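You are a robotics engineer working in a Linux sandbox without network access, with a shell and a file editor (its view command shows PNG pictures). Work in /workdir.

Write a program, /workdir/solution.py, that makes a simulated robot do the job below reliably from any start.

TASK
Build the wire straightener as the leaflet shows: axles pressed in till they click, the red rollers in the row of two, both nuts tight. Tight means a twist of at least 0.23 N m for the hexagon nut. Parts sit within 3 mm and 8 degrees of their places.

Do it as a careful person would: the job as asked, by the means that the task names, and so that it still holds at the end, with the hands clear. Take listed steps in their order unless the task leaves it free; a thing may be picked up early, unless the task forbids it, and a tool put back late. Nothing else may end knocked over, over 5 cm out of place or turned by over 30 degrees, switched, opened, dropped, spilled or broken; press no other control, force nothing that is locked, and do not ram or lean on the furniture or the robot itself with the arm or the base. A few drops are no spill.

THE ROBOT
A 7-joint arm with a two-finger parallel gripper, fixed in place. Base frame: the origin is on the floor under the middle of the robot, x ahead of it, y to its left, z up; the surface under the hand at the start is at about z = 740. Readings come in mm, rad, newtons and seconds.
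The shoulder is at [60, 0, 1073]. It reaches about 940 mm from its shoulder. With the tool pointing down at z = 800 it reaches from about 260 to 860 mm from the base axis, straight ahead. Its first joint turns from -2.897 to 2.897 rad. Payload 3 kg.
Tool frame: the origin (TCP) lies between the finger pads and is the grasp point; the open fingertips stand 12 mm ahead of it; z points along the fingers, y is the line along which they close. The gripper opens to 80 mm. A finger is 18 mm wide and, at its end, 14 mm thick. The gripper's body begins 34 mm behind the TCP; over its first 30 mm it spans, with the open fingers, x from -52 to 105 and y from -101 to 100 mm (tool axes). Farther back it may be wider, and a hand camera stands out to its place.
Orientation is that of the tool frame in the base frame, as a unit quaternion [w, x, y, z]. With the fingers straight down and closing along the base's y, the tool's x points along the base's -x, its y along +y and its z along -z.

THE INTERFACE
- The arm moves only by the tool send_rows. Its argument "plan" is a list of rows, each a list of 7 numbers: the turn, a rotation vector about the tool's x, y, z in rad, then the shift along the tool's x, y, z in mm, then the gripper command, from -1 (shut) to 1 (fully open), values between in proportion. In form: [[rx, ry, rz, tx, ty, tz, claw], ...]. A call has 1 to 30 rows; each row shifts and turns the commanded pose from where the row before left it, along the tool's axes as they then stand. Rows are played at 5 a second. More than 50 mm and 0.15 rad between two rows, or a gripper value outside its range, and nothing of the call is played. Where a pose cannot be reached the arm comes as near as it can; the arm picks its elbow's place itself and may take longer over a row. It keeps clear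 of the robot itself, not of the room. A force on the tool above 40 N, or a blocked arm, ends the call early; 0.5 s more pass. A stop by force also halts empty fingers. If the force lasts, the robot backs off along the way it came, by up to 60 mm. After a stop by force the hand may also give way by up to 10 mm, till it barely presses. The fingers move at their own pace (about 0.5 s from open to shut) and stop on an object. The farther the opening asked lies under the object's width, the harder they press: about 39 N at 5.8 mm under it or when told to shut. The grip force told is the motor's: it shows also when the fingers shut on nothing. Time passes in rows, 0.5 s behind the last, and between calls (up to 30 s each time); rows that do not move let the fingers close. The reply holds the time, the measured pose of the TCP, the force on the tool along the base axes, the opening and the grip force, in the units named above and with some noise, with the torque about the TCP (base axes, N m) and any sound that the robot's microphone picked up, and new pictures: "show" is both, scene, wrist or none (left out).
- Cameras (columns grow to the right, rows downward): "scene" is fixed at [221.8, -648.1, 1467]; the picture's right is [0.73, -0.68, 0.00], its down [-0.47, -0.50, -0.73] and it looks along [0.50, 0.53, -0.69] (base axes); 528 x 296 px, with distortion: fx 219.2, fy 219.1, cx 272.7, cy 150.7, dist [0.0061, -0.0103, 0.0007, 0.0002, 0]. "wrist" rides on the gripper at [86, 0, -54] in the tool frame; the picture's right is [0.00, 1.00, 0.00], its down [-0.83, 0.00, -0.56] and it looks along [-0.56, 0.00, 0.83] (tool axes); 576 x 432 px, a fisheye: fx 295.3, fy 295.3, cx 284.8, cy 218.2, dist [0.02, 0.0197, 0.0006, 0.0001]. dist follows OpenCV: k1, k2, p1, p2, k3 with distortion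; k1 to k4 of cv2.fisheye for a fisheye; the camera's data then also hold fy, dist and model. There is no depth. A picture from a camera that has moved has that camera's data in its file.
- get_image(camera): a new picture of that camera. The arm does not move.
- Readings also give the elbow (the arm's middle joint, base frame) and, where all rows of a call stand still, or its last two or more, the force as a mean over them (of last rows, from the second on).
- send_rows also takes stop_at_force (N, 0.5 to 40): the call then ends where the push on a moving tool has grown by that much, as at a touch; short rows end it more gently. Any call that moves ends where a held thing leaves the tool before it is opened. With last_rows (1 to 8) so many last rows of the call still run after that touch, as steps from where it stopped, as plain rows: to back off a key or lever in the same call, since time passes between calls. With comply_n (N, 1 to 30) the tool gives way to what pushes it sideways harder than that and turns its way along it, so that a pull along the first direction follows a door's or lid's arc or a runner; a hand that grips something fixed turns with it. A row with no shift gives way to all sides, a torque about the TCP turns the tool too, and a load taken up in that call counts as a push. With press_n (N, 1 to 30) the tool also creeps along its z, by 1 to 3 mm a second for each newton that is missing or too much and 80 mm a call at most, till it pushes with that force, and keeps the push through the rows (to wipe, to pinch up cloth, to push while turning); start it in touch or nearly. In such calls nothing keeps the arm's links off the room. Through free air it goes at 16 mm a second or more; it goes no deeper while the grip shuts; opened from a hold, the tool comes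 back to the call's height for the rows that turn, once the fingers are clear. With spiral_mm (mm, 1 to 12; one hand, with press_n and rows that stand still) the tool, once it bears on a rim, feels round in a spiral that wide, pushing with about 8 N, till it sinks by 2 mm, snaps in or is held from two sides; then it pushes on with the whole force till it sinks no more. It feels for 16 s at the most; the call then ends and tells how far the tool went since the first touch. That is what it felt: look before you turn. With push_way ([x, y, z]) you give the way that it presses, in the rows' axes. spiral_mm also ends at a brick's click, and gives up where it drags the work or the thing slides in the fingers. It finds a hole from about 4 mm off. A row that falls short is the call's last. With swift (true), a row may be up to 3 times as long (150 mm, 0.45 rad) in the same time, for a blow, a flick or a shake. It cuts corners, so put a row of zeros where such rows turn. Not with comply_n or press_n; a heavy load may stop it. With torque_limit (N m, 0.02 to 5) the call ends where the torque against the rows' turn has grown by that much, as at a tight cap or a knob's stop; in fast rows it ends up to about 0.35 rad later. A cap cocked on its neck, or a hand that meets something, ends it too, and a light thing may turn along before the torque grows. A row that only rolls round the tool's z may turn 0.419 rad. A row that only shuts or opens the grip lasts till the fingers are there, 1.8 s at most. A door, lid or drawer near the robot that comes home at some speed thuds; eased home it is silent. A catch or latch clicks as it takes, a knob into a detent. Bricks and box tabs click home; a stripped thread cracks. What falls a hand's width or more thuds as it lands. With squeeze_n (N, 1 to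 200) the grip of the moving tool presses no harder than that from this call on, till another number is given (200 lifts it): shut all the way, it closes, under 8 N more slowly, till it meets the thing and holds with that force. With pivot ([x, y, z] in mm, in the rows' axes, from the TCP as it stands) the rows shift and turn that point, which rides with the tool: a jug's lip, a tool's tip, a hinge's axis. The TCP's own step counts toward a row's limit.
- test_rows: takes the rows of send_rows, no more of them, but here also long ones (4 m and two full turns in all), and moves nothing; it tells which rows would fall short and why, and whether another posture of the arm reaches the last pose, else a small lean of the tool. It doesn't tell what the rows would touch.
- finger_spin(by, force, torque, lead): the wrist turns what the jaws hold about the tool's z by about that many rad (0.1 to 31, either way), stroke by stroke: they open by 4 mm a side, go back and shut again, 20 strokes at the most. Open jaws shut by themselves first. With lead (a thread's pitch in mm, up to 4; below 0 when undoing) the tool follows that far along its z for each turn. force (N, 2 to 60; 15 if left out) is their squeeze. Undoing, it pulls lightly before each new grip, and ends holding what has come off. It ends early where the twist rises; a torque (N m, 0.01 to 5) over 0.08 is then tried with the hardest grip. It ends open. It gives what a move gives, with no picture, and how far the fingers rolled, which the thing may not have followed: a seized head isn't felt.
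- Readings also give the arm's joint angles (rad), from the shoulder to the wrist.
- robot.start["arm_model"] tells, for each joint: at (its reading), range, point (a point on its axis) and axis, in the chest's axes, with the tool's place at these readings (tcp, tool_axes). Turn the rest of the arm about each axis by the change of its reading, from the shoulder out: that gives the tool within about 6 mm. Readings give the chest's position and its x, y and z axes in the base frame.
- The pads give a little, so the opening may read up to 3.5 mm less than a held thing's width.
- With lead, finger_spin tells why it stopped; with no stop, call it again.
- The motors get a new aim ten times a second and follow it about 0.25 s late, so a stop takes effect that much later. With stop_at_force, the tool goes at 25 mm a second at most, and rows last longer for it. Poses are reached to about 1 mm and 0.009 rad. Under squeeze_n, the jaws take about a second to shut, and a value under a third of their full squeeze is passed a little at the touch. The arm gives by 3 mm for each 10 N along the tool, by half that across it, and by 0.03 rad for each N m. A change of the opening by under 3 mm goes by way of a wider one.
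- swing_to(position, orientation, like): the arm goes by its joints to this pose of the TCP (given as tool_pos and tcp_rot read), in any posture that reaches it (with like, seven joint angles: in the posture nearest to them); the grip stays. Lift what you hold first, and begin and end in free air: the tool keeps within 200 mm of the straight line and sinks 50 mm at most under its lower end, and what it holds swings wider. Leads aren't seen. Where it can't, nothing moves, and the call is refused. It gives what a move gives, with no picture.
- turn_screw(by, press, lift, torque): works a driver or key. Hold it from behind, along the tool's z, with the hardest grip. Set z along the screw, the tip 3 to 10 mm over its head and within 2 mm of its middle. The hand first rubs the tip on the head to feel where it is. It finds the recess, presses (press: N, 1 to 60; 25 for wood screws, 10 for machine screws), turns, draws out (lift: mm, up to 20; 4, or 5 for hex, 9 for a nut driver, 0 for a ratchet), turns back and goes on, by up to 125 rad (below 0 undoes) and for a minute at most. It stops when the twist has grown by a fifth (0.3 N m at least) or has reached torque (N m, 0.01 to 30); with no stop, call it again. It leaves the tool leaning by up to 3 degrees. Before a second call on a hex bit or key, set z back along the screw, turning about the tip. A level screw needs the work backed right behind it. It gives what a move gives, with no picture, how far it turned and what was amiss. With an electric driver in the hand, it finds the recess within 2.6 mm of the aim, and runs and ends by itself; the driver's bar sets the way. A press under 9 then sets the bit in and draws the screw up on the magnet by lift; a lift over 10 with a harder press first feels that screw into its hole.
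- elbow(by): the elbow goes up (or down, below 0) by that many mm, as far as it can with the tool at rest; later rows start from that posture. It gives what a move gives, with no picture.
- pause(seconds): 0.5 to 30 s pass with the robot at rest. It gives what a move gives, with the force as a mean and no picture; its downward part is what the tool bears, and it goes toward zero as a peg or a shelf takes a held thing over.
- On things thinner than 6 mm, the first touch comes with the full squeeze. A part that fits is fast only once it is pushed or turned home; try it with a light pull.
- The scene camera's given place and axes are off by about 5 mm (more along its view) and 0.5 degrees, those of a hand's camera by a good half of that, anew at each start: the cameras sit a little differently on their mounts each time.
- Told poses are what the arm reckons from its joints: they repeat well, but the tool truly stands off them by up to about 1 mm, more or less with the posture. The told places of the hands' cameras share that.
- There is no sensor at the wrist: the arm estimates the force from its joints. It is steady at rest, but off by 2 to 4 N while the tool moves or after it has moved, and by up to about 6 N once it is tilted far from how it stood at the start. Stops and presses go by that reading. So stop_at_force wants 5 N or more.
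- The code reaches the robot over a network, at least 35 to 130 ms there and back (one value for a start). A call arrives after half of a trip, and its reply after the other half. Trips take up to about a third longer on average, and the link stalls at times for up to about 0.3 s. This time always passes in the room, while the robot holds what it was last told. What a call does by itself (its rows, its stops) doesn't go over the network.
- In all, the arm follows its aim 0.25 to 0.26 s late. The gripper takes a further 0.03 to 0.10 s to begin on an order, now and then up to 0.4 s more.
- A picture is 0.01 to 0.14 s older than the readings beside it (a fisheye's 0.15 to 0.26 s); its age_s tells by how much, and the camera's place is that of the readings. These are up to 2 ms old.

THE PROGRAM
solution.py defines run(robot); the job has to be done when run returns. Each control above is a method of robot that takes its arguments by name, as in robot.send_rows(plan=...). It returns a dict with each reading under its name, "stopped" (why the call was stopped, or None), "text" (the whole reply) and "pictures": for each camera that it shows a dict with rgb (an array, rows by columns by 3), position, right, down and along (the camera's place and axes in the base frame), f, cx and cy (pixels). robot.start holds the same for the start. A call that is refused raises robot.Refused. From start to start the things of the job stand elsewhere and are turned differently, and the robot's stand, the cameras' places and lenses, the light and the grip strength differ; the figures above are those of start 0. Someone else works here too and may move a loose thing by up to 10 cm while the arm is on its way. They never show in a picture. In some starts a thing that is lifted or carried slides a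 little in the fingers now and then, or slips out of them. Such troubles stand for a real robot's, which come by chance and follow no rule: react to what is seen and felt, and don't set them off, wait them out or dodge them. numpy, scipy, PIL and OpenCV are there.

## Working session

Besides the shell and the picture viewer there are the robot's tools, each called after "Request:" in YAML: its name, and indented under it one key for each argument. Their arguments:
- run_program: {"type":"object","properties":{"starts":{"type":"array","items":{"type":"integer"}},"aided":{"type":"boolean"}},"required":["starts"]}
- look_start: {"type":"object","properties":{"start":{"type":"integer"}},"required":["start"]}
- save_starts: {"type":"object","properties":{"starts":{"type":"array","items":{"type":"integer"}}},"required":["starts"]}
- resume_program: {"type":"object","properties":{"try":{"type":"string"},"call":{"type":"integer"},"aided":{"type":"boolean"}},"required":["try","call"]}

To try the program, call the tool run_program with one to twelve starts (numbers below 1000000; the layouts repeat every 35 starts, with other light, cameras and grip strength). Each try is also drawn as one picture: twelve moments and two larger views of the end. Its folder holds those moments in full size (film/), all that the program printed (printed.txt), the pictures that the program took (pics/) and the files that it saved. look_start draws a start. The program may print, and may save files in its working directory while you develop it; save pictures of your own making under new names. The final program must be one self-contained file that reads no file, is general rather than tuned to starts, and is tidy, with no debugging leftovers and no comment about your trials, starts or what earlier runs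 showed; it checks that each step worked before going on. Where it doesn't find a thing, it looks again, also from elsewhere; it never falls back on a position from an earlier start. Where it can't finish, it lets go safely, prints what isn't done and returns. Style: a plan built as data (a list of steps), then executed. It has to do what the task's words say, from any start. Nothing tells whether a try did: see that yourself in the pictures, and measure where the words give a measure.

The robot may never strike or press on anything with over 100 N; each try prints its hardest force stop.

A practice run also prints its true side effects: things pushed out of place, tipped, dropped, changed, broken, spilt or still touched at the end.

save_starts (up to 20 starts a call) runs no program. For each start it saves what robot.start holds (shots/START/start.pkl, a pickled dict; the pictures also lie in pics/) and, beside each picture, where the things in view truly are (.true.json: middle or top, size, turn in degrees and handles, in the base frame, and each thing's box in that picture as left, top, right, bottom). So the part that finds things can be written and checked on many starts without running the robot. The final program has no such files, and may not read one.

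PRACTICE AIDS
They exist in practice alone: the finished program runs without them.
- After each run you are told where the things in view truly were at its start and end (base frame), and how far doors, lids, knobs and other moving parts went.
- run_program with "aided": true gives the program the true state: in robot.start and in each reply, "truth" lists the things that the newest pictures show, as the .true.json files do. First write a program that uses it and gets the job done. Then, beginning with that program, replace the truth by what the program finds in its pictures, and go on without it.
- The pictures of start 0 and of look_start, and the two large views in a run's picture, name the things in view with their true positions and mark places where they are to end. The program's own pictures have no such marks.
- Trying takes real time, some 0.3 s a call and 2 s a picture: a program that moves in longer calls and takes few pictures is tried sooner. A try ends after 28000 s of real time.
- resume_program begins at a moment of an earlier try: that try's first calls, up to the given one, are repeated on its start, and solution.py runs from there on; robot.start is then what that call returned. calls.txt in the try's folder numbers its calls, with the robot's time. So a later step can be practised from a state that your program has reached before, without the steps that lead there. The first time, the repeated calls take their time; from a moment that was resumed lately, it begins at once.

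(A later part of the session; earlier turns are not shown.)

```bash
cd /workdir; cat src/10_core.py src/12_kinds.py src/15_geometry.py
```

```text
"""Builds the wire straightener in the leaflet's order. Lengths are in mm, angles in rad."""
from collections import namedtuple
from copy import copy
from dataclasses import dataclass
from functools import lru_cache, partial
from itertools import islice, product

import cv2
import numpy as np
from scipy import ndimage
from scipy.optimize import least_squares, minimize
from scipy.spatial import cKDTree
from scipy.spatial.distance import cdist
from scipy.spatial.transform import Rotation

UP = np.array([0.0, 0.0, 1.0])
SHOULDER = np.array([60.0, 0.0, 1073.0])
TABLE = 740.0
BED_TOP = TABLE + 18
RACK_FLOOR = TABLE + 4
RACK_TOP = TABLE + 30
AXLE_TOP = TABLE + 106
STUD_TOP = TABLE + 120
BED_SIZE = np.array([296.0, 120.0])
PLATE_SIZE = np.array([288.0, 86.0])
HANDLE_SIZE = np.array([60.0, 16.0])
RACK_SIZE = np.array([210.0, 42.0])
ROW_OF_THREE = np.array([[-80.0, 29.0], [0.0, 29.0], [80.0, 29.0]])
ROW_OF_TWO = np.array([[-40.0, -29.0], [40.0, -29.0]])
HOLES = np.vstack([ROW_OF_THREE, ROW_OF_TWO])
STUDS = np.array([[-128.0, 0.0], [128.0, 0.0]])
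PITCH = 1.5
@dataclass(frozen=True)
class Kind:
    """A sort of part. Its foot passes the height mouth on the way down to the height seat.

    The fingers take it grip mm under its top. Each mark is a ring by which it is known from
    above: height over the foot, inner and outer radius, material, the share of that material
    which rules the part out and the share which confirms it.
    """
    name: str
    colour: str
    radius: float
    bore: float
    height: float
    seat: float
    mouth: float = STUD_TOP
    grip: float = 16.0
    flange: float = 0.0
    thread: float = 0.0
    marks: tuple = ()


STUD = Kind("stud", "steel", 5, 0, 102, BED_TOP)
AXLE = Kind("axle", "steel", 6, 0, 100, BED_TOP - 12, BED_TOP, grip=18, marks=(
    (100, 0, 4, "steel", 0.15, 0.8), (100, 9, 14, "steel", 1.0, 0.3)))
LINER = Kind("bronze liner", "bronze", 10, 6.3, 76, BED_TOP, AXLE_TOP, flange=6, marks=(
    (3, 6, 13, "bronze", 0.15, 0.9), (3, 21, 27, "bronze", 0.9, 0.3), (40, 0, 8, "bronze", 0.15, 0.9),
    (70, 0, 8, "bronze", 0.15, 0.7), (76, 15, 20, "bronze", 1.0, 0.4)))
SPACER = Kind("spacer tube", "black", 12, 5.5, 77, BED_TOP, grip=7, marks=(
    (5, 0, 9, "black", 0.15, 0.8), (5, 17, 22, "black", 0.9, 0.3), (40, 0, 9, "black", 0.15, 0.8),
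    (77, 0, 4, "black", 0.15, 0.9), (77, 17, 22, "black", 0.9, 0.3)))
RED = Kind("red roller", "red", 26, 10.75, 72, BED_TOP + 3, AXLE_TOP, marks=(
    (72, 14, 24, "red", 0.15, 0.9), (72, 0, 8, "red", 1.0, 0.3), (72, 30, 36, "red", 1.0, 0.4),
    (30, 10, 22, "red", 0.15, 0.8)))
SILVER = Kind("silver roller", "steel", 26, 10.75, 72, BED_TOP + 3, AXLE_TOP, marks=(
    (72, 14, 24, "steel", 0.15, 0.9), (72, 0, 8, "black", 0.1, 0.7), (72, 30, 36, "steel", 1.0, 0.4)))
PLATE = Kind("top plate", "steel", 8, 0, 28, BED_TOP + 77, grip=8)
NUT = Kind("nut", "steel", 8.5, 5.1, 8, BED_TOP + 83, grip=0, thread=11.5, marks=(
    (8, 6, 8.5, "steel", 0.3, 0.8), (8, 15, 21, "steel", 0.5, 0.15), (0, 15, 24, "foreign", 0.7, 0.3)))
ROUND = (RED, SILVER, LINER, SPACER, AXLE)

Step = namedtuple("Step", "kind seat")
PLAN = [*(Step(AXLE, hole) for hole in HOLES),
        *(Step(LINER, hole) for hole in HOLES),
        *(Step(SPACER, stud) for stud in STUDS),
        *(Step(RED, hole) for hole in ROW_OF_TWO),
        *(Step(SILVER, hole) for hole in ROW_OF_THREE),
        Step(PLATE, np.zeros(2)),
        *(Step(NUT, stud) for stud in STUDS)]
# Geometry

def wrap(angle, period=2 * np.pi):
    return (angle + period / 2) % period - period / 2


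def heading(angle):
    return np.array([np.cos(angle), np.sin(angle), 0.0])


def azimuth(p):
    return float(np.arctan2(p[1], p[0]))


def apart(a, b):
    return float(np.hypot(a[0] - b[0], a[1] - b[1]))


def at_height(p, z):
    return np.array([p[0], p[1], z], float)


def tilted(yaw, tilt=0.0):
    """Axes turned by yaw, with the upright one tilted towards that heading."""
    c, s, ct, st = np.cos(yaw), np.sin(yaw), np.cos(tilt), np.sin(tilt)
    return np.array([[c * ct, -s, c * st], [s * ct, c, s * st], [-st, 0, ct]])


def arc(radius, z, angles):
    return np.column_stack([radius * np.cos(angles), radius * np.sin(angles), np.full(len(angles), z)])


def circle(radius, z, count=36):
    return arc(radius, z, np.arange(count) * 2 * np.pi / count)


def grid(size):
    u, v = (np.linspace(-side / 2, side / 2, int(side / 8) + 2) for side in size)
    return np.dstack(np.meshgrid(u, v)).reshape(-1, 2)


def pillars(places, tops):
    """Points from the tops down to the bench."""
    tops = np.column_stack([places[:, :2], np.broadcast_to(tops, len(places))])
    points = (tops - np.arange(0, 280, 14)[:, None, None] * UP).reshape(-1, 3)
    return points[points[:, 2] > TABLE]


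class Frame(namedtuple("Frame", "x y yaw", defaults=[0.0] * 3)):
    """A place and a turn on the bench."""

    def world(self, local, z):
        local = np.asarray(local, float)
        c, s = np.cos(self.yaw), np.sin(self.yaw)
        u, v = local[..., 0], local[..., 1]
        return np.stack([self.x + c * u - s * v, self.y + s * u + c * v, z + 0 * u], -1)

    def local(self, points):
        return (np.asarray(points, float)[..., :2] - self[:2]) @ tilted(self.yaw)[:2, :2]

    def shifted(self, local):
        return Frame(*self.world(local, 0)[:2], self.yaw)

    def turned(self, angle):
        return self._replace(yaw=self.yaw + angle)

    def covers(self, size, points):
        return (np.abs(self.local(points)) < np.array(size) / 2).all(-1)

    def sides(self, size, z):
        corners = np.array([[1, 1], [-1, 1], [-1, -1], [1, -1], [1, 1]]) * size / 2
        return [self.world(np.linspace(a, b, int(np.linalg.norm(b - a) / 6))[1:-1], z)
                for a, b in zip(corners, corners[1:])]


class Pose(namedtuple("Pose", "p yaw lean", defaults=[0.0])):
    """The tool, fingers down, camera behind the heading yaw; a lean above 0 raises the camera."""

    @property
    def R(self):
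        return tilted(self.yaw, self.lean + np.pi)

    def shifted(self, by):
        return self._replace(p=self.p + by)

    def at(self, z):
        return self._replace(p=at_height(self.p, z))


@lru_cache(None)
def shape(kind):
    """Points on a part's surface, in its own frame."""
    if kind is PLATE:
        layers = [(PLATE_SIZE, 0), (PLATE_SIZE, 6), (HANDLE_SIZE, 17), (HANDLE_SIZE, kind.height)]
        return np.vstack([Frame().world(grid(size), z) for size, z in layers])
    rings = [(kind.radius, z) for z in np.linspace(0, kind.height, int(kind.height / 10) + 2)]
    rings += [(kind.radius + kind.flange, 0), (kind.radius / 2, kind.height)]
    return np.vstack([circle(radius, z, 4 * int(2 + kind.radius / 8)) for radius, z in rings])


@dataclass(eq=False)
class Part:
    """A part, with the middle of its foot and its axes; the last one runs from foot to top."""
    kind: Kind
    foot: np.ndarray
    R: np.ndarray

    @classmethod
    def standing(cls, kind, place, floor):
        return cls(kind, at_height(place, floor), tilted(place.yaw))

    @classmethod
    def lying(cls, kind, place, floor, slope=0.0):
        R = tilted(place.yaw, np.pi / 2 + kind.flange / kind.height - slope)
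        middle = at_height(place, floor + kind.radius + kind.flange / 2 + abs(np.sin(slope)) * kind.height / 2)
        return cls(kind, middle - R[:, 2] * kind.height / 2, R)

    @property
    def axis(self):
        return self.R[:, 2]

    @property
    def upright(self):
        return abs(self.axis[2]) > 0.9

    @property
    def inverted(self):
        return self.axis[2] < -0.9

    @property
    def middle(self):
        return self.foot + self.axis * self.kind.height / 2

    @property
    def place(self):
        return Frame(*self.middle[:2], azimuth(self.R[:, 0] if self.upright else self.axis))

    @property
    def points(self):
        return self.world(shape(self.kind))

    @property
    def floor(self):
        return self.points[:, 2].min()

    def world(self, local):
        return self.foot + local @ self.R.T

    def moved(self, shift, turn, pivot):
        R = Rotation.from_rotvec(turn).as_matrix()
        return Part(self.kind, pivot + shift + R @ (self.foot - pivot), R @ self.R)

    def reversed(self):
        return Part(self.kind, self.foot + self.axis * self.kind.height, self.R * [-1, 1, -1])
```

```bash
cd /workdir; cat src/20_view.py src/30_fit.py
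```

```text
# Pictures

def ramp(x, zero, one):
    return np.clip((x - zero) / (one - zero), 0, 1)


def material(tones, name):
    """How much each pixel looks like the material, from 0 to 1."""
    red, yellow, light = tones[..., 0], tones[..., 1], tones[..., 2]
    warm = red + yellow
    if name == "bench":
        return ramp(np.maximum(np.abs(red), np.abs(yellow) * 0.8), 0.1, 0.06) * ramp(light, -0.9, -0.6)
    if name == "foreign":
        return 1 - np.maximum(material(tones, "bench"), material(tones, "blue"))
    if name.startswith("fallen "):
        share = (material(tones, name.split()[1]) + material(tones, "foreign")) / 2
        return share * (1 - 0.75 * material(tones, "rack")) if name.endswith("steel") else share
    if name == "steel":
        return ramp(warm, -0.12, -0.24) * ramp(warm, -0.65, -0.5) * ramp(light, -0.7, -0.45)
    if name == "rack":
        return ramp(warm, -0.12, -0.24) * ramp(warm, -0.7, -0.55) * ramp(light, 0.0, -0.25)
    if name == "black":
        return ramp(light, -0.55, -0.85) * ramp(warm, 0.5, 0.3)
    if name == "blue":
        return ramp(warm, -0.5, -0.7)
    if name == "bronze":
        return ramp(yellow, 0.15, 0.35) * ramp(red, 0.75, 0.6)
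    if name == "carton":
        return ramp(warm, 0.1, 0.18) * ramp(red, 0.5, 0.4)
    return ramp(red, 0.4, 0.6)


class View:
    """One picture of the hand camera; its tones are logarithms relative to the bench's top."""

    def __init__(self, picture, tool_p, tool_R, opening, mount):
        self.rgb = np.asarray(picture["rgb"])[..., :3].astype(np.float32)
        self.focal = np.array([picture["f"], picture["fy"]], float)
        self.centre = np.array([picture["cx"], picture["cy"]], float)
        self.dist = np.array(picture["dist"], float)
        self.told_p = np.array(picture["position"], float)
        axes = np.array([picture["right"], picture["down"], picture["along"]], float).T
        self.told_R = Rotation.from_matrix(axes).as_matrix()
        self.tool_p, self.tool_R, self.opening = tool_p, tool_R, opening
        self.remount(mount)
        self.tones = self._tones()
        self.open = self._past_the_hand()
        self.material = lru_cache(None)(partial(material, self.tones))

    def remount(self, mount):
        self.p = self.told_p + self.told_R @ mount[:3]
        self.R = self.told_R @ Rotation.from_rotvec(mount[3:]).as_matrix()

    def _tones(self):
        r, g, b = np.log(cv2.GaussianBlur(self.rgb, (0, 0), 0.7) + 4).transpose(2, 0, 1)
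        tones = np.dstack([r - g, g - b, (r + g + b) / 3])
        smooth = cv2.blur(tones, (5, 5))[::3, ::3]
        grey_body = np.median(smooth[-3:, 20:45].reshape(-1, 3), 0)
        bench = grey_body + [0.12, 0.18, 0.0]
        for _ in range(4):
            alike = np.abs(smooth[..., :2] - bench[:2]).max(-1) < 0.06
            if alike.mean() > 0.02:
                bench = np.median(smooth[alike], 0)
        return tones - bench.astype(np.float32)

    def _past_the_hand(self):
        """1 where the camera sees past the gripper's body and fingers."""
        height, width = self.rgb.shape[:2]
        pixels = np.stack(np.meshgrid(np.arange(0, width, 2) + 0.5, np.arange(0, height, 2) + 0.5), -1)
        rays = self.rays(pixels) @ self.tool_R
        eye = (self.p - self.tool_p) @ self.tool_R
        free = np.linalg.norm(pixels - self.centre, axis=-1) < 1.1 * self.focal[0]
        for x in (22, 10, 0, -10):
            _, y, z = (eye + rays * ((x - eye[0]) / np.minimum(rays[..., :1], -1e-3))).transpose(2, 0, 1)
            out = np.abs(y) - self.opening / 2
            free &= z > -33 if x > 10 else (z > 15) | (out < -3) | (out > 22 - 0.4 * z)
        free[[0, -1]] = free[:, [0, -1]] = False
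        return cv2.resize(free.astype(np.float32), (width, height))

    def _stretch(self, theta):
        return np.polyval([*self.dist[::-1], 1.0], theta * theta)

    def project(self, points):
        c = (np.asarray(points, float) - self.p) @ self.R
        r = np.hypot(c[..., 0], c[..., 1]) + 1e-9
        theta = np.arctan2(r, c[..., 2])
        return c[..., :2] * (theta * self._stretch(theta) / r)[..., None] * self.focal + self.centre

    def rays(self, pixels):
        xy = (np.asarray(pixels, float) - self.centre) / self.focal
        r = np.hypot(xy[..., 0], xy[..., 1]) + 1e-9
        theta = r
        for _ in range(6):
            theta = r / self._stretch(theta)
        side = xy * (np.sin(theta) / r)[..., None]
        return np.concatenate([side, np.cos(theta)[..., None]], -1) @ self.R.T

    def without(self, parts):
        """This view, blind where the parts are in the way."""
        view = copy(self)
        view.open = self.open.copy()
        for part in parts:
            hull = cv2.convexHull(np.clip(self.project(part.points), -2000, 2000).round().astype(np.int32))
            cv2.fillConvexPoly(view.open, hull, 0)
            cv2.polylines(view.open, [hull], True, 0, 5)
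        return view


def read(image, pixels):
    """The image at pixels of shape (rows, columns, 2); 0 outside it."""
    return cv2.remap(image, pixels.astype(np.float32), None, cv2.INTER_LINEAR)
# Fitting outlines to edges

BLUER, DARKER, ANY = (-0.7, 0.0, 0.7), (-0.58, -0.58, -0.58), (0.0, 0.0, 0.0)
Fit = namedtuple("Fit", "found support")


def trace(view, outline, span):
    """The strongest edge within span pixels across each point of an outline.

    An outline lists lines that run anticlockwise round a thing, each with the colour by which
    the inside stands out. Returns edge pixels, normals, and which points are in sight and clear.
    """
    lines = [view.project(points) for points, _ in outline]
    at = np.vstack(lines)
    along = np.vstack([np.gradient(line, axis=0) for line in lines])
    out = along[:, ::-1] * [-1, 1] / (np.linalg.norm(along, axis=1, keepdims=True) + 1e-9)
    contrast = np.vstack([np.tile(colour, (len(points), 1)) for points, colour in outline])
    offsets = np.arange(-span - 2, span + 2.01, 0.25)
    probes = at[:, None] + out[:, None] * offsets[:, None]
    fall = -4 * ndimage.gaussian_filter1d(read(view.rgb, probes), 3, axis=1, order=1, mode="nearest")
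    strength = np.where(contrast.any(1)[:, None], np.einsum("nkc,nc->nk", fall, contrast),
                        np.linalg.norm(fall, axis=2))
    peak = (strength >= np.roll(strength, 1, 1)) & (strength >= np.roll(strength, -1, 1))
    strength = strength * peak * (np.abs(offsets) <= span)
    best = (strength * (1 - 0.5 * (offsets / span) ** 2)).argmax(1)
    each = np.arange(len(at))
    in_sight = read(view.open, at[None])[0] > 0.9
    return probes[each, best], out, in_sight, in_sight & (strength[each, best] > 3.5)


def fit(views, outline, guess, spread, spans):
    """Shifts the values, each by about its spread at most, till outline(values, view) lies on edges.

    The support is the share of the outline in sight that the views bear out.
    """
    guess, spread = np.array(guess, float), np.array(spread, float)
    scale = np.diag(spread)[:, spread > 0]
    shifts = np.zeros(scale.shape[1])
    for span in spans:
        traces = [trace(view, outline(guess + scale @ shifts, view), span) for view in views]

        def misses(trial):
            parts = []
            for view, (edge, out, _, clear) in zip(views, traces):
                points = np.vstack([line for line, _ in outline(guess + scale @ trial, view)])
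                parts.append(((view.project(points) - edge) * out).sum(1)[clear])
            return np.concatenate(parts + [0.5 * trial])

        shifts = least_squares(misses, shifts, loss="cauchy", f_scale=span / 4, max_nfev=12).x
    hits = np.abs(misses(shifts)[:-len(shifts)]) < 0.8
    return Fit(guess + scale @ shifts, hits.sum() / max(sum(t[2].sum() for t in traces), 20))


def best_of(fits):
    return max(fits, key=lambda result: result.support)


def bed_outline(bed, holes):
    rims = [(circle(6.2, BED_TOP, 24) + bed.world(hole, 0), DARKER) for hole in holes]
    return rims + [(side, BLUER) for side in bed.sides(BED_SIZE, BED_TOP)]


def top_outline(kind, slack):
    """The edges on top of a part, in its own frame; slack widens its outer and its inner rim."""
    if kind is PLATE:
        holes = [(hole, 7.2) for hole in HOLES] + [(stud, 6.2) for stud in STUDS]
        rims = [circle(radius + slack[1], 6, 24) + at_height(at, 0) for at, radius in holes]
        return [(line, ANY) for line in rims + Frame().sides(PLATE_SIZE, 6)]
    if kind is NUT:
        flat = [[kind.radius + slack[0], along] for along in np.linspace(-3.5, 3.5, 6)]
        flats = [Frame(0, 0, (k + 0.5) * np.pi / 3).world(flat, kind.height) for k in range(6)]
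        return [(line, ANY) for line in flats + [circle(kind.bore + slack[1], kind.height, 18)]]
    if kind is AXLE:
        return [(circle(kind.radius - 0.6 + slack[0], kind.height - 1), ANY)]
    return [(circle(kind.radius - 0.4 + slack[0], kind.height - 0.5), ANY),
            (circle(kind.bore + slack[1], kind.height - 1.5 * (kind.radius > 20), 54), DARKER)]


def side_outline(kind, eye):
    """The flanks and the chamfered ends of a round part as seen from the eye, in its own frame."""
    edge = np.arccos(min(kind.radius / np.hypot(*eye[:2]), 0.9))
    near_side = azimuth(eye) + np.linspace(-edge, edge, 16)
    heights = np.linspace(6, kind.height - 4, 14)[:, None]
    lines = [arc(kind.radius, 0, near_side[[end]]) + heights * UP for end in (0, -1)]
    ends = [(0, -1, kind.radius + kind.flange, 0 if kind.flange else 1.5), (kind.height, 1, kind.radius, 1.5)]
    for z, way, radius, chamfer in ends:
        if way * (eye[2] - z) > 0:
            lines.append(arc(radius - chamfer, z, near_side + np.pi))
            lines.append(circle(kind.bore, z, 16) if kind.bore else lines[-1])
        else:
            lines += [arc(radius, z - way * chamfer, near_side)] * 2
    return [(line, ANY) for line in lines]


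def fit_bed(views, bed, holes, spans):
    values, support = fit(views, lambda values, _: bed_outline(Frame(*values), holes), bed, [2, 2, 0.02], spans)
    return Fit(Frame(*values), support)


def fit_part(views, part, spread, axes=np.eye(3), pivot=None):
    """Shifts the part along the axes and turns it about them, by about the six spreads at most."""
    from_above = part.kind not in ROUND or (part.upright and pivot is None)
    pivot = part.middle if pivot is None else pivot

    def moved(values):
        return part.moved(axes @ values[:3], axes @ values[3:6], pivot)

    def outline(values, view):
        trial = moved(values)
        eye = (view.p - trial.foot) @ trial.R
        lines = top_outline(part.kind, values[6:]) if from_above else side_outline(part.kind, eye)
        if from_above and part.kind is AXLE:
            lines += [(flank[4:], colour) for flank, colour in side_outline(AXLE, eye)[:2]]
        return [(trial.world(line), colour) for line, colour in lines]

    spans = (5, 3, 2) if part.kind in (NUT, AXLE) and from_above else (10, 5, 3, 2)
    values, support = fit(views, outline, np.zeros(8), [*spread, *[0.3 * from_above] * 2], spans)
    return Fit(moved(values), support)


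def fit_standing(views, part):
    kind, place = part.kind, part.place
    turns = {PLATE: (0, np.pi), NUT: np.arange(4) * np.pi / 12}.get(kind, [0])
    spread = [4, 4, 0, 0, 0, 0.15 * (kind not in ROUND)]
    fits = []
    for shift in ([0, 0], [3, 0], [-3, 0], [0, 3], [0, -3]):
        fits += [fit_part(views, Part.standing(kind, place.shifted(shift).turned(turn), part.floor), spread)
                 for turn in turns]
        if best_of(fits).support > 0.7:
            break
    return best_of(fits)


def contrast(views, part):
    """By how much a fallen part's colour is stronger on it than round it."""
    kind, half = part.kind, part.kind.height / 2
    u, v = np.meshgrid(np.linspace(-half - 12, half + 12, 41), np.linspace(-1, 1, 22) * (kind.radius + 8))
    inside = (np.abs(u) < half) & (np.abs(v) < kind.radius + kind.flange * (u < 6 - half))
    shares, seen = [], []
    for view in views:
        across = np.cross(part.axis, part.middle - view.p)
        pixels = view.project(part.middle + u[..., None] * part.axis + v[..., None] * across / np.linalg.norm(across))
        shares.append(read(view.material(f"fallen {kind.colour}"), pixels))
        seen.append(read(view.open, pixels))

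    def mean(zone):
        weights = np.array(seen) * zone
        return (weights * shares).sum() / max(weights.sum(), 0.4 * len(views) * zone.sum())

    return mean(inside) - mean(~inside)


def fit_lying(views, part):
    """A part on its side, found by its colour and, unless it glints like an axle, set exactly by its edges."""
    kind, floor = part.kind, max(part.floor, TABLE)

    def settle(place, *slope):
        def trial(values):
            return Part.lying(kind, place.shifted(values[:2]).turned(values[2] / 50), floor, *values[3:] / 50)

        start = np.array([0, 0, 0, *slope])
        result = minimize(lambda values: -contrast(views, trial(values)), start, method="Nelder-Mead",
                          options=dict(initial_simplex=start + 5 * np.eye(len(start) + 1, len(start)), xatol=0.3))
        return Fit(trial(result.x), -result.fun - 0.15 * len(slope))

    level = best_of(settle(part.place.turned(turn)) for turn in ((0, np.pi) if kind.flange else [0]))
    found, support = best_of([level, *(settle(level.found.place, slope) for slope in (15, -20))])
    if kind is not AXLE and support > 0.3:
        found = fit_part(views, found, [5, 4, 0, 0, 0, 0.1], tilted(found.place.yaw)).found
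    return Fit(found, support)


def locate(views, part, others):
    """Fits a loose part to the three nearest views that show it; one view alone counts half."""
    if part.inverted:
        found, support = locate(views, part.reversed(), others)
        return Fit(found.reversed(), support)
    if not part.upright:
        views = [view.without(other for other in others if other is not part) for view in views]
    spine = part.world(np.outer([1] if part.upright else np.linspace(0, 1, 9), part.kind.height * UP))
    showing = [view for view in views if read(view.open, view.project([spine])).mean() > 0.4]
    if not showing:
        return Fit(part, 0.0)
    showing.sort(key=lambda view: np.linalg.norm(view.p - part.middle))
    found, support = (fit_standing if part.upright else fit_lying)(showing[:3], part)
    return Fit(found, support * min(len(showing) / 2, 1))


def fit_held(view, part):
    """A part in the fingers, which may have slid along them or swivelled between them."""
    axes, pivot = view.tool_R, view.tool_p
    spread = [1.0 if part.kind is PLATE else 0.3, 1, 3, 0, 0.02, 0]
    fits = [fit_part([view], part, spread, axes, pivot)]
    if fits[0].support < 0.45:
        fits += [fit_part([view], part.moved(-slide * part.axis, axes[:, 1] * swivel, pivot), spread, axes, pivot)
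                 for slide, swivel in product((0, 5, 10), (0, 0.12, -0.12, 0.25, -0.25, 0.4, -0.4))]
    return best_of(fits)


def calibrate(views, bed):
    """Fits the bed's place and the camera's mount to several views of the bare bed."""
    def outline(values, view):
        view.remount(values[3:])
        return bed_outline(Frame(*values[:3]), HOLES)

    spread = [10, 10, 0.1, 3, 3, 4, 0.006, 0.006, 0.006]
    return best_of(fit(views, outline, [*bed.turned(turn), *np.zeros(6)], spread, (12, 8, 4, 2, 2))
                   for turn in (0, np.pi))
```

```bash
cd /workdir; cat src/35_find.py src/40_scene.py
```

```text
# Searching the bench

def ring(inner, outer, pitch):
    reach = int(outer / pitch) + 1
    r = np.hypot(*np.mgrid[-reach:reach + 1, -reach:reach + 1]) * pitch
    kernel = ramp(r, outer + pitch / 2, outer - pitch / 2) * ramp(r, inner - pitch, inner)
    return (kernel / kernel.sum()).astype(np.float32)


class Map:
    """Several views laid over each other as seen from above; they agree at a surface's true height."""

    def __init__(self, views, centre, reach, pitch=2.0):
        self.views, self.pitch = views, pitch
        self.size = 4 * int(np.ceil(reach / pitch / 2))
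        self.corner = np.array(centre[:2], float) - pitch * (self.size - 1) / 2
        self._cache = {}

    def place(self, row, column):
        return self.corner + self.pitch * np.stack([column, row], -1)

    @property
    def places(self):
        return self.place(*np.mgrid[:self.size, :self.size])

    def layers(self, name, z):
        """Each view's material at height z, and its weight: nearer views count for more."""
        ticks = np.arange(self.size // 4) * 4 + 1.5
        xy = self.place(*np.meshgrid(ticks, ticks, indexing="ij"))
        points = np.dstack([xy, np.full(xy.shape[:2], z)])
        for view in self.views:
            distance = np.linalg.norm(points - view.p, axis=-1)
            weight = ((view.p[2] - z) / distance) ** 2 * (300 / distance) ** 3
            coarse = np.dstack([view.project(points), weight]).astype(np.float32)
            fine = cv2.resize(coarse, (self.size, self.size))
            yield read(view.material(name), fine[..., :2]), read(view.open, fine[..., :2]) * fine[..., 2]

    def share(self, name, z):
        if (name, z) not in self._cache:
            total, weights = 0.0, 1e-4
            for layer, weight in self.layers(name, z):
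                total, weights = total + layer * weight, weights + weight
            self._cache[name, z] = total / weights
        return self._cache[name, z]

    def likeness(self, kind, foot):
        """How well a standing part of the kind would explain the views, at every place."""
        score = 1.0
        for height, inner, outer, name, *limits in kind.marks:
            kernel = ring(inner, outer, self.pitch)
            score = score * ramp(cv2.filter2D(self.share(name, foot + height), -1, kernel), *limits)
        return cv2.GaussianBlur(score, (0, 0), 1.5 / self.pitch)

    def peaks(self, score, spacing, least):
        """The places of the score's peaks, with their scores, best first."""
        highest = ndimage.maximum_filter(score, int(spacing / self.pitch) + 1)
        rows, columns = np.nonzero((score >= highest) & (score > least))
        found = []
        for k in np.argsort(-score[rows, columns]):
            place = Frame(*self.place(rows[k], columns[k]))
            if all(apart(place, other) > spacing for other, _ in found):
                found.append((place, float(score[rows[k], columns[k]])))
        return found

    def match(self, share, pattern, reach, yaws, where):
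        """The frame in which the share is most inside and least outside the pattern, and the score."""
        cells = int(reach / self.pitch)
        offsets = np.dstack(np.mgrid[-cells:cells + 1, -cells:cells + 1][::-1]) * self.pitch
        best = None, -np.inf
        for yaw in yaws:
            inside, outside = pattern(*Frame(0, 0, yaw).local(offsets).transpose(2, 0, 1))
            kernel = (inside / inside.sum() - outside / outside.sum()).astype(np.float32)
            score = cv2.filter2D(share, -1, kernel, borderType=cv2.BORDER_CONSTANT) * where
            at = np.unravel_index(score.argmax(), score.shape)
            if score[at] > best[1]:
                best = Frame(*self.place(*at), yaw), float(score[at])
        return best

    def slab(self, share, size, where=True, rim=24):
        """The frame of the rectangle that best covers the share, and the score."""
        def pattern(u, v):
            out = np.maximum(np.abs(u) - size[0] / 2, np.abs(v) - size[1] / 2)
            return out < 0, (out > 0) & (out < rim)

        return self.match(share, pattern, np.hypot(*size) / 2 + 1.5 * rim, np.arange(0, np.pi, 10 / size[0]), where)

    def fallen(self, kind, floor, where):
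        """The likeliest part of the kind that lies on its side on that floor, and the score."""
        share = self.share(f"fallen {kind.colour}", floor + kind.radius)
        place, score = self.slab(share, (kind.height, 2 * kind.radius), where, 12)
        return Part.lying(kind, place, floor), score

    def leaflet(self, away, where):
        """The middle of the leaflet's foot, turned away from the robot."""
        def pattern(u, v):
            paper = (u > 0) & (np.abs(v) < 210)
            return paper & (u < 90), ~paper & (np.abs(u - 10) < 40) & (np.abs(v) < 245)

        return self.match(self.share("steel", TABLE), pattern, 260, away + np.arange(-0.8, 0.8, 0.04), where)

    def cells(self, mask):
        return self.place(*np.nonzero(mask))

    def disc(self, diameter):
        return cv2.getStructuringElement(cv2.MORPH_ELLIPSE, (int(diameter / self.pitch) | 1,) * 2)

    def bench(self):
        """The mask of the bench that lies round the map's middle."""
        top = (self.share("bench", TABLE) > 0.7).astype(np.uint8)
        labels, _ = ndimage.label(cv2.morphologyEx(top, cv2.MORPH_OPEN, self.disc(14)))
        inner = labels[self.size // 3:-self.size // 3, self.size // 3:-self.size // 3]
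        ours = labels == np.bincount(inner[inner > 0], minlength=1).argmax()
        hull = cv2.convexHull(cv2.findNonZero(ours.astype(np.uint8)))
        return cv2.fillConvexPoly(np.zeros_like(top), hull, 1) > 0
class Scene:
    """What stands where: the bed with what is fitted, the loose parts, and the things to keep off."""

    def __init__(self):
        self.bed = None
        self.done = []
        self.loose = []
        self.doubted = []
        self.fixtures = np.zeros((0, 3))
        self.room = np.zeros((0, 2))
        self.centre = None
        self.bare = None

    def wanted(self, kind):
        return sum(step.kind is kind for step in PLAN[len(self.done):])

    def seated(self, step):
        return Part.standing(step.kind, self.bed.shifted(step.seat), step.kind.seat)

    def assembly(self, steps):
        return [self.seated(step) for step in [*(Step(STUD, stud) for stud in STUDS), *steps]]

    def cloud(self, loose, steps=None):
        """Points on everything that the hand could touch, with these parts loose and these fitted."""
        parts = loose + self.assembly(self.done if steps is None else steps)
        bed = pillars(self.bed.world(grid(BED_SIZE), 0), BED_TOP)
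        return np.vstack([self.fixtures, bed, *(part.points for part in parts)])

    def around(self, part, loose, steps=None):
        """The points near a part that stand up from its floor, without its own."""
        cloud = near(self.cloud([other for other in loose if other is not part], steps), part.middle)
        return cloud[cloud[:, 2] > part.floor + 1]

    def shut_in(self, part):
        """Whether the build will have put the part out of the hand's reach when its turn comes."""
        turn = max(k for k, step in enumerate(PLAN) if step.kind is part.kind)
        return not ranked(grasps(part), self.around(part, [], PLAN[:turn]), least=7)

    @property
    def known(self):
        return self.assembly(self.done) + [part for part in self.loose if not self.in_doubt(part)]

    def in_doubt(self, part):
        return sum(other.kind is part.kind and other.upright == part.upright
                   and apart(other.middle, part.middle) < 10 for other in self.doubted)

    def missing(self, kind):
        return self.wanted(kind) - sum(part.kind is kind and not self.in_doubt(part) for part in self.loose)

    def follow_bed(self, views, spans=(5, 3, 2)):
        """Corrects the bed's place; False unless the views show it about where it was."""
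        views = [view.without(self.assembly(self.done) + self.loose) for view in views]
        bed, support = fit_bed(views, self.bed, HOLES[len(self.done):], spans)
        if support > 0.4:
            self.bed = bed
        return support > 0.4

    def find_bed(self, views):
        if not self.follow_bed(views):
            ground = Map(views, self.bed, 320, 4.0)
            close = np.linalg.norm(ground.places - self.bed[:2], axis=-1) < 140
            bed, _ = ground.slab(ground.share("blue", BED_TOP), BED_SIZE, close)
            self.bed = bed._replace(yaw=self.bed.yaw + wrap(bed.yaw - self.bed.yaw, np.pi))
            self.follow_bed(views, (12, 8, 4, 2))

    def read(self, views):
        """Finds the bed, the loose parts and the things round them in views of the whole bench."""
        earlier, self.loose = self.loose, []
        self.find_bed(views)
        self.centre = self.centre or self.bed
        ground = Map(views, self.centre, 784)
        bench = ground.bench()
        on_bed = self.bed.covers(BED_SIZE + 8, ground.places)
        area, on_rack = self._note_large_things(views, bench & ~on_bed, ground.places)
        for kind in (RED, SILVER, LINER, SPACER, NUT):
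            self._note_standing(ground, kind, area)
        self._note_likeliest(views, self._standing_guesses(ground, AXLE, RACK_FLOOR, on_rack), 0.2)
        for kind in (*ROUND, NUT, PLATE):
            if self.missing(kind) > 0 and self.bare is not None:
                floors = [(TABLE, area & ~on_rack & self.bare), (BED_TOP, on_bed), (RACK_TOP, on_rack)]
                guesses = [(part, 1 / (1 + 2 * self.in_doubt(part))) for part in earlier if part.kind is kind]
                self._note_likeliest(views, guesses + self._stray_guesses(views, kind, floors), 0.06)
        self._note_clutter(self._rest_of(views), bench, area & ~on_rack)

    def _rest_of(self, views):
        """A map of what the views show beside the known parts."""
        return Map([view.without(self.known) for view in views], self.centre, 784)

    def _note_large_things(self, views, area, places):
        """Notes the leaflet, the plate and the rack; returns the area left over and that of the rack."""
        rough = Map(views, self.centre, 784, 4.0)
        self.fixtures = np.zeros((0, 3))
        leaflet, score = rough.leaflet(azimuth(self.bed), area[::2, ::2])
        if score > 0.5:
            sheet = np.dstack(np.mgrid[0:160:8, -220:221:10]).reshape(-1, 2)
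            self.fixtures = pillars(leaflet.world(sheet, 0), TABLE + 12 + np.minimum(1.8 * sheet[:, 0], 258))
            area = area & ~leaflet.shifted([200, 0]).covers([404, 430], places)
        plate, score = rough.slab(rough.share("steel", TABLE + 6), PLATE_SIZE, area[::2, ::2])
        if score > 0.5 and self.wanted(PLATE):
            self.loose.append(Part.standing(PLATE, plate, TABLE))
            area = area & ~plate.covers(PLATE_SIZE + 10, places)
        rack, score = rough.slab(rough.share("rack", RACK_TOP), RACK_SIZE, area[::2, ::2])
        if score < 0.3:
            return area, np.zeros_like(area)
        self.fixtures = np.vstack([self.fixtures, pillars(rack.world(grid(RACK_SIZE), 0), RACK_TOP)])
        return area, rack.covers(RACK_SIZE + 12, places)

    def _free(self, ground, area):
        """The area less the places of the loose parts."""
        taken = np.zeros(area.shape, np.uint8)
        for part in self.loose:
            if not self.in_doubt(part):
                cells = ((part.points[:, :2] - ground.corner) / ground.pitch).round().astype(np.int32)
                cv2.fillConvexPoly(taken, cv2.convexHull(cells), 1)
        return area & (cv2.dilate(taken, ground.disc(16)) == 0)

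    def _standing_guesses(self, ground, kind, floor, area):
        score = ground.likeness(kind, floor) * self._free(ground, area)
        return [(Part.standing(kind, place, floor), score)
                for place, score in ground.peaks(score, 2 * kind.radius + 4, 0.25)[:8]]

    def _stray_guesses(self, views, kind, floors):
        """Parts that may have fallen onto these floors, upright or on their side, with their scores."""
        ground, guesses = self._rest_of(views), []
        for floor, area in floors:
            if kind.marks:
                guesses += self._standing_guesses(ground, kind, floor, area)[:4]
            area = self._free(ground, area)
            for _ in range(2 * (kind in ROUND)):
                part, score = ground.fallen(kind, floor, area)
                guesses += [(part, 3 * score)] * (score > 0.2)
                area &= ~part.place.covers([2 * kind.height, 2 * kind.radius + 20], ground.places)
        return guesses

    def _note_standing(self, ground, kind, area):
        for part, score in self._standing_guesses(ground, kind, TABLE, area):
            if score > 0.5 and self.missing(kind) > 0:
                self.loose.append(part)

    def _note_likeliest(self, views, guesses, least):
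        """Notes the missing parts from the guesses that edges bear out best."""
        fits = [(locate(views, part, self.known), score) for part, score in guesses if self.missing(part.kind) > 0]
        for worth, part in sorted(((fit.support ** 2 * score, fit.found) for fit, score in fits), key=lambda f: -f[0]):
            new = all(apart(part.middle, other.middle) > 11 for other in self.loose)
            if worth > least and new and self.missing(part.kind) > 0:
                self.loose.append(part)

    def _note_clutter(self, ground, bench, area):
        """Cartons count as high, all else that is not bare bench as low."""
        sparse = np.zeros_like(area)
        sparse[::4, ::4] = True
        lids = (ground.share("carton", TABLE + 85) > 0.5) & (np.linalg.norm(ground.places, axis=-1) > 500)
        lids = cv2.morphologyEx(lids.astype(np.uint8), cv2.MORPH_OPEN, ground.disc(44))
        high = (cv2.dilate(lids, ground.disc(16)) > 0) & (ground.share("bench", TABLE) < 0.5)
        inner = cv2.erode(self._free(ground, area).astype(np.uint8), ground.disc(10)) > 0
        low = (ground.share("foreign", TABLE) > 0.65) & inner & ~high
        self.fixtures = np.vstack([self.fixtures, pillars(ground.cells(high & sparse), TABLE + 95),
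                                   pillars(ground.cells(low)[::4], TABLE + 35)])
        if self.bare is None:
            self.bare = cv2.dilate((low | high).astype(np.uint8), ground.disc(14)) == 0
        self.room = ground.cells((cv2.erode(bench.astype(np.uint8), ground.disc(140)) > 0) & sparse)
```

```bash
cd /workdir; cat src/45_hand.py src/50_arm.py
```

```text
# Planning grasps

LEANS = np.linspace(-0.6, 0.6, 13)
UPPER_ARM, FOREARM, WRIST_RADIUS = 326.6, 392.8, 60.0
Option = namedtuple("Option", "cost pose opening hold", defaults=[None])


def hand_boxes(opening):
    """The hand as boxes that run back along the tool: x from, x to, |y| from, |y| to, z of the front."""
    pad = opening / 2
    return np.array([[-9.3, 9.3, pad, pad + 15, 12], [-10.5, 10.5, pad, pad + 20, -6],
                     [-11, 11, pad, pad + 27, -22], [-23, 23, 0, 102, -35], [-33, 33, 0, 102, -60],
                     [-53, 0, 0, 18, -47], [75, 115, 0, 16, -50], [0, 115, 0, 25, -85],
                     [-55, 55, 0, 95, -112], [-75, 75, 0, 100, -200]])


def wrist(pose):
    """Points along the axis of the arm's wrist, which stands off the tool's axis towards the base."""
    along = pose.R[:, 2]
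    back = pose.p - 207 * along
    inwards = heading(azimuth(SHOULDER - back))
    inwards = inwards - along * (inwards @ along)
    inwards /= np.linalg.norm(inwards)
    return back + 88 * inwards + np.outer([-60, 0, 60], np.cross(along, inwards))


def clearance(pose, opening, cloud):
    """The least gap between the hand and the points."""
    x, y, z = ((cloud - pose.p) @ pose.R).T
    boxes = hand_boxes(opening)[:, :, None]
    dx = np.maximum(np.maximum(boxes[:, 0] - x, x - boxes[:, 1]), 0)
    dy = np.maximum(np.maximum(boxes[:, 2] - np.abs(y), np.abs(y) - boxes[:, 3]), 0)
    dz = np.maximum(z - boxes[:, 4], 0)
    return min(np.sqrt((dx ** 2 + dy ** 2 + dz ** 2).min(initial=1e4)),
               cdist(cloud, wrist(pose)).min(initial=1e3) - WRIST_RADIUS)


def lowest(pose):
    """The height of the hand's lowest corner; all but the fingers get a margin."""
    boxes = hand_boxes(0)
    heights = boxes[:, :2] * pose.R[2, 0] + boxes[:, 4:] * pose.R[2, 2]
    heights[3:] -= 3
    return pose.p[2] + heights.min()


def near(cloud, place, reach=330):
    return cloud[np.linalg.norm(cloud[:, :2] - np.array(place[:2]), axis=1) < reach]


def wrist_bend(pose):
    """The angle of the arm's sixth joint, from the triangle of upper arm and forearm."""
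    line = wrist(pose)[1] - SHOULDER
    span = np.linalg.norm(line)
    corner = np.arccos(min((FOREARM ** 2 + span ** 2 - UPPER_ARM ** 2) / (2 * FOREARM * span), 1))
    return 1.36 - corner + np.arcsin(line[2] / span) - np.arcsin(pose.R[:, 2] @ heading(azimuth(line)))


def strain(pose):
    """How awkward the pose is for the arm: stretched, cramped or twisted."""
    back = pose.p - 210 * pose.R[:, 2]
    reach = apart(back, SHOULDER)
    twist = pose.yaw - azimuth(back - SHOULDER)
    if not (255 < reach < 810 and -2.5 < twist < 4.0):
        return np.inf
    if wrist(pose)[:, 2].min() < TABLE + WRIST_RADIUS + 20 or wrist_bend(pose) < -0.5:
        return np.inf
    stretched = max(reach - 780 + 35 * abs(pose.lean), 0) + max(305 - reach, 0)
    return 0.6 * stretched + 1.5 * abs(twist) + 12 * max(-1.7 - twist, twist - 3.2, 0)


def ranked(options, cloud, least=2.5):
    """The handiest options that keep clear of the points, the best first."""
    options = [option._replace(cost=option.cost + strain(option.pose)) for option in options]
    options = sorted((option for option in options if np.isfinite(option.cost)), key=lambda option: option.cost)
    gaps = ((option, clearance(option.pose, option.opening, cloud)) for option in options)
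    clear = (option._replace(cost=option.cost + 120 / min(gap, 18)) for option, gap in gaps if gap > least)
    return sorted(islice(clear, 40), key=lambda option: option.cost)


def yaws_round(place, offset=0.0, period=np.pi / 12):
    """The tool's yaws, a period apart, over the wrist's whole range at that place."""
    first = azimuth(place) - 3.0
    return np.arange(first + (offset - first) % period, first + 7.5, period)


class Hold:
    """A part in the fingers, in the tool's frame."""

    def __init__(self, part, p, R):
        self.kind = part.kind
        self.part = Part(part.kind, (part.foot - p) @ R, R.T @ part.R)
        lengthwise = self.kind is PLATE and abs(self.part.R[1, 0]) > 0.7
        self.width = HANDLE_SIZE[0] if lengthwise else 2.0 * self.kind.radius
        self.slant = float(np.arctan2(self.part.axis[0], -self.part.axis[2]))

    def at(self, p, R):
        """The part as it is with the tool at that place."""
        return Part(self.kind, p + R @ self.part.foot, R @ self.part.R)

    def pose(self, foot, yaw):
        """The tool's pose that stands the part upright on that point."""
        pose = Pose(foot, yaw, self.slant)
        return pose.shifted(-pose.R @ self.part.foot)

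    def resting(self, spot, yaw):
        """The tool's pose that sets the part on the bench: upright if it can, else on its side or its head."""
        quarters = 0 if self.stands else 1 if abs(self.slant) < 2.7 else 2
        lean = self.slant - np.sign(self.slant) * quarters * (np.pi / 2 + self.kind.flange / self.kind.height)
        pose = Pose(np.zeros(3), yaw, lean)
        part = self.at(pose.p, pose.R)
        return pose.shifted(at_height(spot - part.middle[:2], TABLE - min(part.floor, lowest(pose))))

    @property
    def straight(self):
        return abs(self.slant) < (0.15 if self.kind in ROUND else 0.08)

    @property
    def stands(self):
        return abs(self.slant) < 1.15 and lowest(self.pose(np.zeros(3), 0.0)) > -0.5

    @property
    def overlap(self):
        """The length over which the pads bear on a round part."""
        x, _, z = self.part.world(np.arange(1, self.kind.height - 1)[:, None] * UP).T
        return np.count_nonzero((np.abs(x) < 9) & (z > -9) & (z < 12))


def grasps(part):
    """The options for taking a part; those cost more after which it has to be taken anew.

    A nut or a fallen part may be taken a little askew, as it turns to the closing fingers.
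    """
    kind, place, floor = part.kind, part.place, part.floor
    askew = (0, 0.25, -0.25) if kind is NUT or not part.upright else [0]
    if part.inverted:
        period = np.pi / 12
        ways = product([part], [place.yaw], [(kind.height - kind.grip, 0)], (-0.85, -1.0))
    elif part.upright:
        period = {PLATE: np.pi / 2, NUT: np.pi / 3}.get(kind, np.pi / 12)
        depths = [(kind.grip, 0), (4, 12)] if kind in ROUND else [(kind.grip, 0)]
        ways = product([part], [place.yaw], depths, [0.0] if kind is PLATE else LEANS)
    else:
        period = 2 * np.pi
        shares = [(0.28, 0), (0.2, 4), (0.1, 15), (0.5, 0)] + [(0.72, 10)] * (kind.flange > 0)
        ways = product([part] if kind.flange else [part, part.reversed()], [place.yaw, place.yaw + np.pi],
                       [(share * kind.height, cost) for share, cost in shares], np.arange(-0.5, 1.06, 0.125))
    for held, yaw, (depth, cost), lean in ways:
        pose = Pose(held.foot + held.axis * (kind.height - depth), yaw, lean)
        pose = pose.shifted(max(floor + 0.8 - lowest(pose), 0) * UP)
        hold = Hold(held, pose.p, pose.R)
        if kind in ROUND and (hold.overlap < 9 or clearance(pose, hold.width + 18, held.points) < 2):
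            continue
        if part.upright:
            cost += 100 * abs(lean) + 20 * (not hold.straight)
        else:
            cost += 30 * abs(lean) + 100 * (not hold.stands) + 80 * (held is not part)
        for square in yaws_round(place, yaw, period):
            hold = Hold(held, pose.p, pose._replace(yaw=square).R) if kind is PLATE else hold
            for turn in askew:
                yield Option(cost + 80 * abs(turn), pose._replace(yaw=square + turn), hold.width + 18, hold)
            if kind in ROUND:
                yield Option(cost + 25, pose._replace(yaw=square), hold.width + 8, hold)


def touches(part, way):
    """The options for setting the shut fingertips on top of a fallen part, to roll or drag it that way."""
    for share, behind, lean in product((0.5, 0.3, 0.7, 0.1, 0.9), (5, 0), LEANS[::2]):
        top = part.foot + part.axis * share * part.kind.height + part.kind.radius * UP - behind * way
        for yaw in yaws_round(top, azimuth(way), np.pi / 6):
            pose = Pose(top, yaw, lean)
            tip = pose.R @ [-9 * np.sign(round(lean, 3)), 0, 12]
            yield Option(60 * abs(lean) + 20 * abs(share - 0.5) - behind, pose.shifted(-tip), 0)
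# Moving

class Setback(Exception):
    """A step went wrong, but may work at another try."""


class Arm:
    """Moves the tool along arcs round the base, and keeps track of its aim and of what it holds."""

    def __init__(self, robot):
        self.robot = robot
        self.mount = np.zeros(6)
        self.claw = 1.0
        self.yaw = 0.0
        self.hold = None
        self.clicked = False
        self._read(robot.start)
        self._adopt()

    def _read(self, reply):
        self.reply = reply
        w, x, y, z = reply["tcp_rot"]
        self.p = np.array(reply["tool_pos"], float)
        self.R = Rotation.from_quat([x, y, z, w]).as_matrix()
        self.yaw += wrap(azimuth(self.R[:, 1]) - np.pi / 2 - self.yaw)
        self.opening = reply["opening"]
        self.clicked |= "snap" in reply["text"]

    def _adopt(self):
        """Takes the measured pose for the commanded one."""
        self.aim = Pose(self.p, self.yaw, float(np.arctan2(self.R[2, 0], -self.R[2, 2])))
        self._aim_R = self.R

    def _send(self, rows, way=(), **options):
        """Plays the rows, which lead through the poses of the way; True if no stop came in between."""
        try:
            self._read(self.robot.send_rows(plan=rows, **options))
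        except self.robot.Refused as refusal:
            raise Setback(f"a move was refused: {refusal}")
        end, stopped = way[-1] if way else self.aim, self.reply["stopped"]
        if way:
            reached = min(way, key=self._gap).yaw if stopped else end.yaw
            self.yaw = reached + wrap(self.yaw - reached)
        if stopped or "press_n" in options or self._gap(end) > 8:
            self._adopt()
        elif way:
            error = Rotation.from_matrix(end.R.T @ self.R).as_rotvec()
            self.aim = end.shifted(0.25 * (self.p - end.p))
            self._aim_R = end.R @ Rotation.from_rotvec(0.25 * error).as_matrix()
        if self.hold and self.opening < self.hold.width - 6:
            name = self.hold.kind.name
            self.release(80)
            raise Setback(f"the {name} slipped out of the fingers")
        return not stopped

    def _gap(self, pose):
        return np.linalg.norm(pose.p - self.p) + 100 * np.linalg.norm(pose.R - self.R)

    def path(self, poses, step=45.0, turn=0.13):
        """The poses on the way through these, at most a step and a turn apart."""
        def polar(pose):
            return np.array([np.hypot(*pose.p[:2]), azimuth(pose.p), pose.p[2], pose.yaw, pose.lean])

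        way = []
        for start, end in zip([self.aim, *poses], poses):
            a, b = polar(start), polar(end)
            d = b - a
            length = np.linalg.norm([d[0], d[1] * max(a[0], b[0]), d[2]])
            count = int(max(length / step, np.hypot(d[3], d[4]) / turn)) + 1
            way += [Pose(heading(az) * r + z * UP, yaw, lean)
                    for r, az, z, yaw, lean in np.linspace(a, b, count + 1)[1:]]
        return way

    def _rows(self, way):
        rows, p, R = [], self.aim.p, self._aim_R
        for pose in way:
            spin = Rotation.from_matrix(R.T @ pose.R).as_rotvec()
            rows.append([*spin.tolist(), *(R.T @ (pose.p - p)).tolist(), self.claw])
            p, R = pose.p, pose.R
        return rows

    def reaches(self, *poses):
        try:
            reply = self.robot.test_rows(plan=self._rows(self.path(poses, 150, 0.45)))
        except self.robot.Refused:
            return False
        return "would fall short" not in reply

    def move(self, *poses, step=45.0, turn=0.13, **options):
        """Goes through the poses; True if no stop came in between."""
        way = self.path(poses, step, turn)
        return all(self._send(self._rows(way[k:k + 30]), way[k:k + 30], **options) for k in range(0, len(way), 30))

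    def go(self, *poses, **options):
        if not self.move(*poses, **options):
            raise Setback(self.reply["stopped"])

    def roll(self, angle):
        """Turns the upright tool about its own axis, anticlockwise as seen from above."""
        count = int(abs(angle) / 0.4) + 1
        way = [self.aim._replace(yaw=self.aim.yaw + angle * (k + 1) / count) for k in range(count)]
        self._send([[0.0, 0.0, -angle / count, 0.0, 0.0, 0.0, self.claw]] * count, way)

    def rest(self, rows=1, **options):
        self._send([[0.0] * 6 + [self.claw]] * rows, **options)

    def grip(self, opening):
        self.claw = float(np.clip(opening / 40 - 1, -1, 1))
        self.rest()

    def release(self, opening):
        self.hold = None
        self.grip(opening)

    def press(self, force, **options):
        """Pushes straight down with that force."""
        self.rest(6, press_n=force, push_way=(-UP @ self.R).tolist(), **options)

    def look(self):
        self.rest(show="wrist")
        return View(self.reply["pictures"]["wrist"], self.p, self.R, self.opening, self.mount)

    @property
    def held(self):
        return self.hold.at(self.p, self.R)
```

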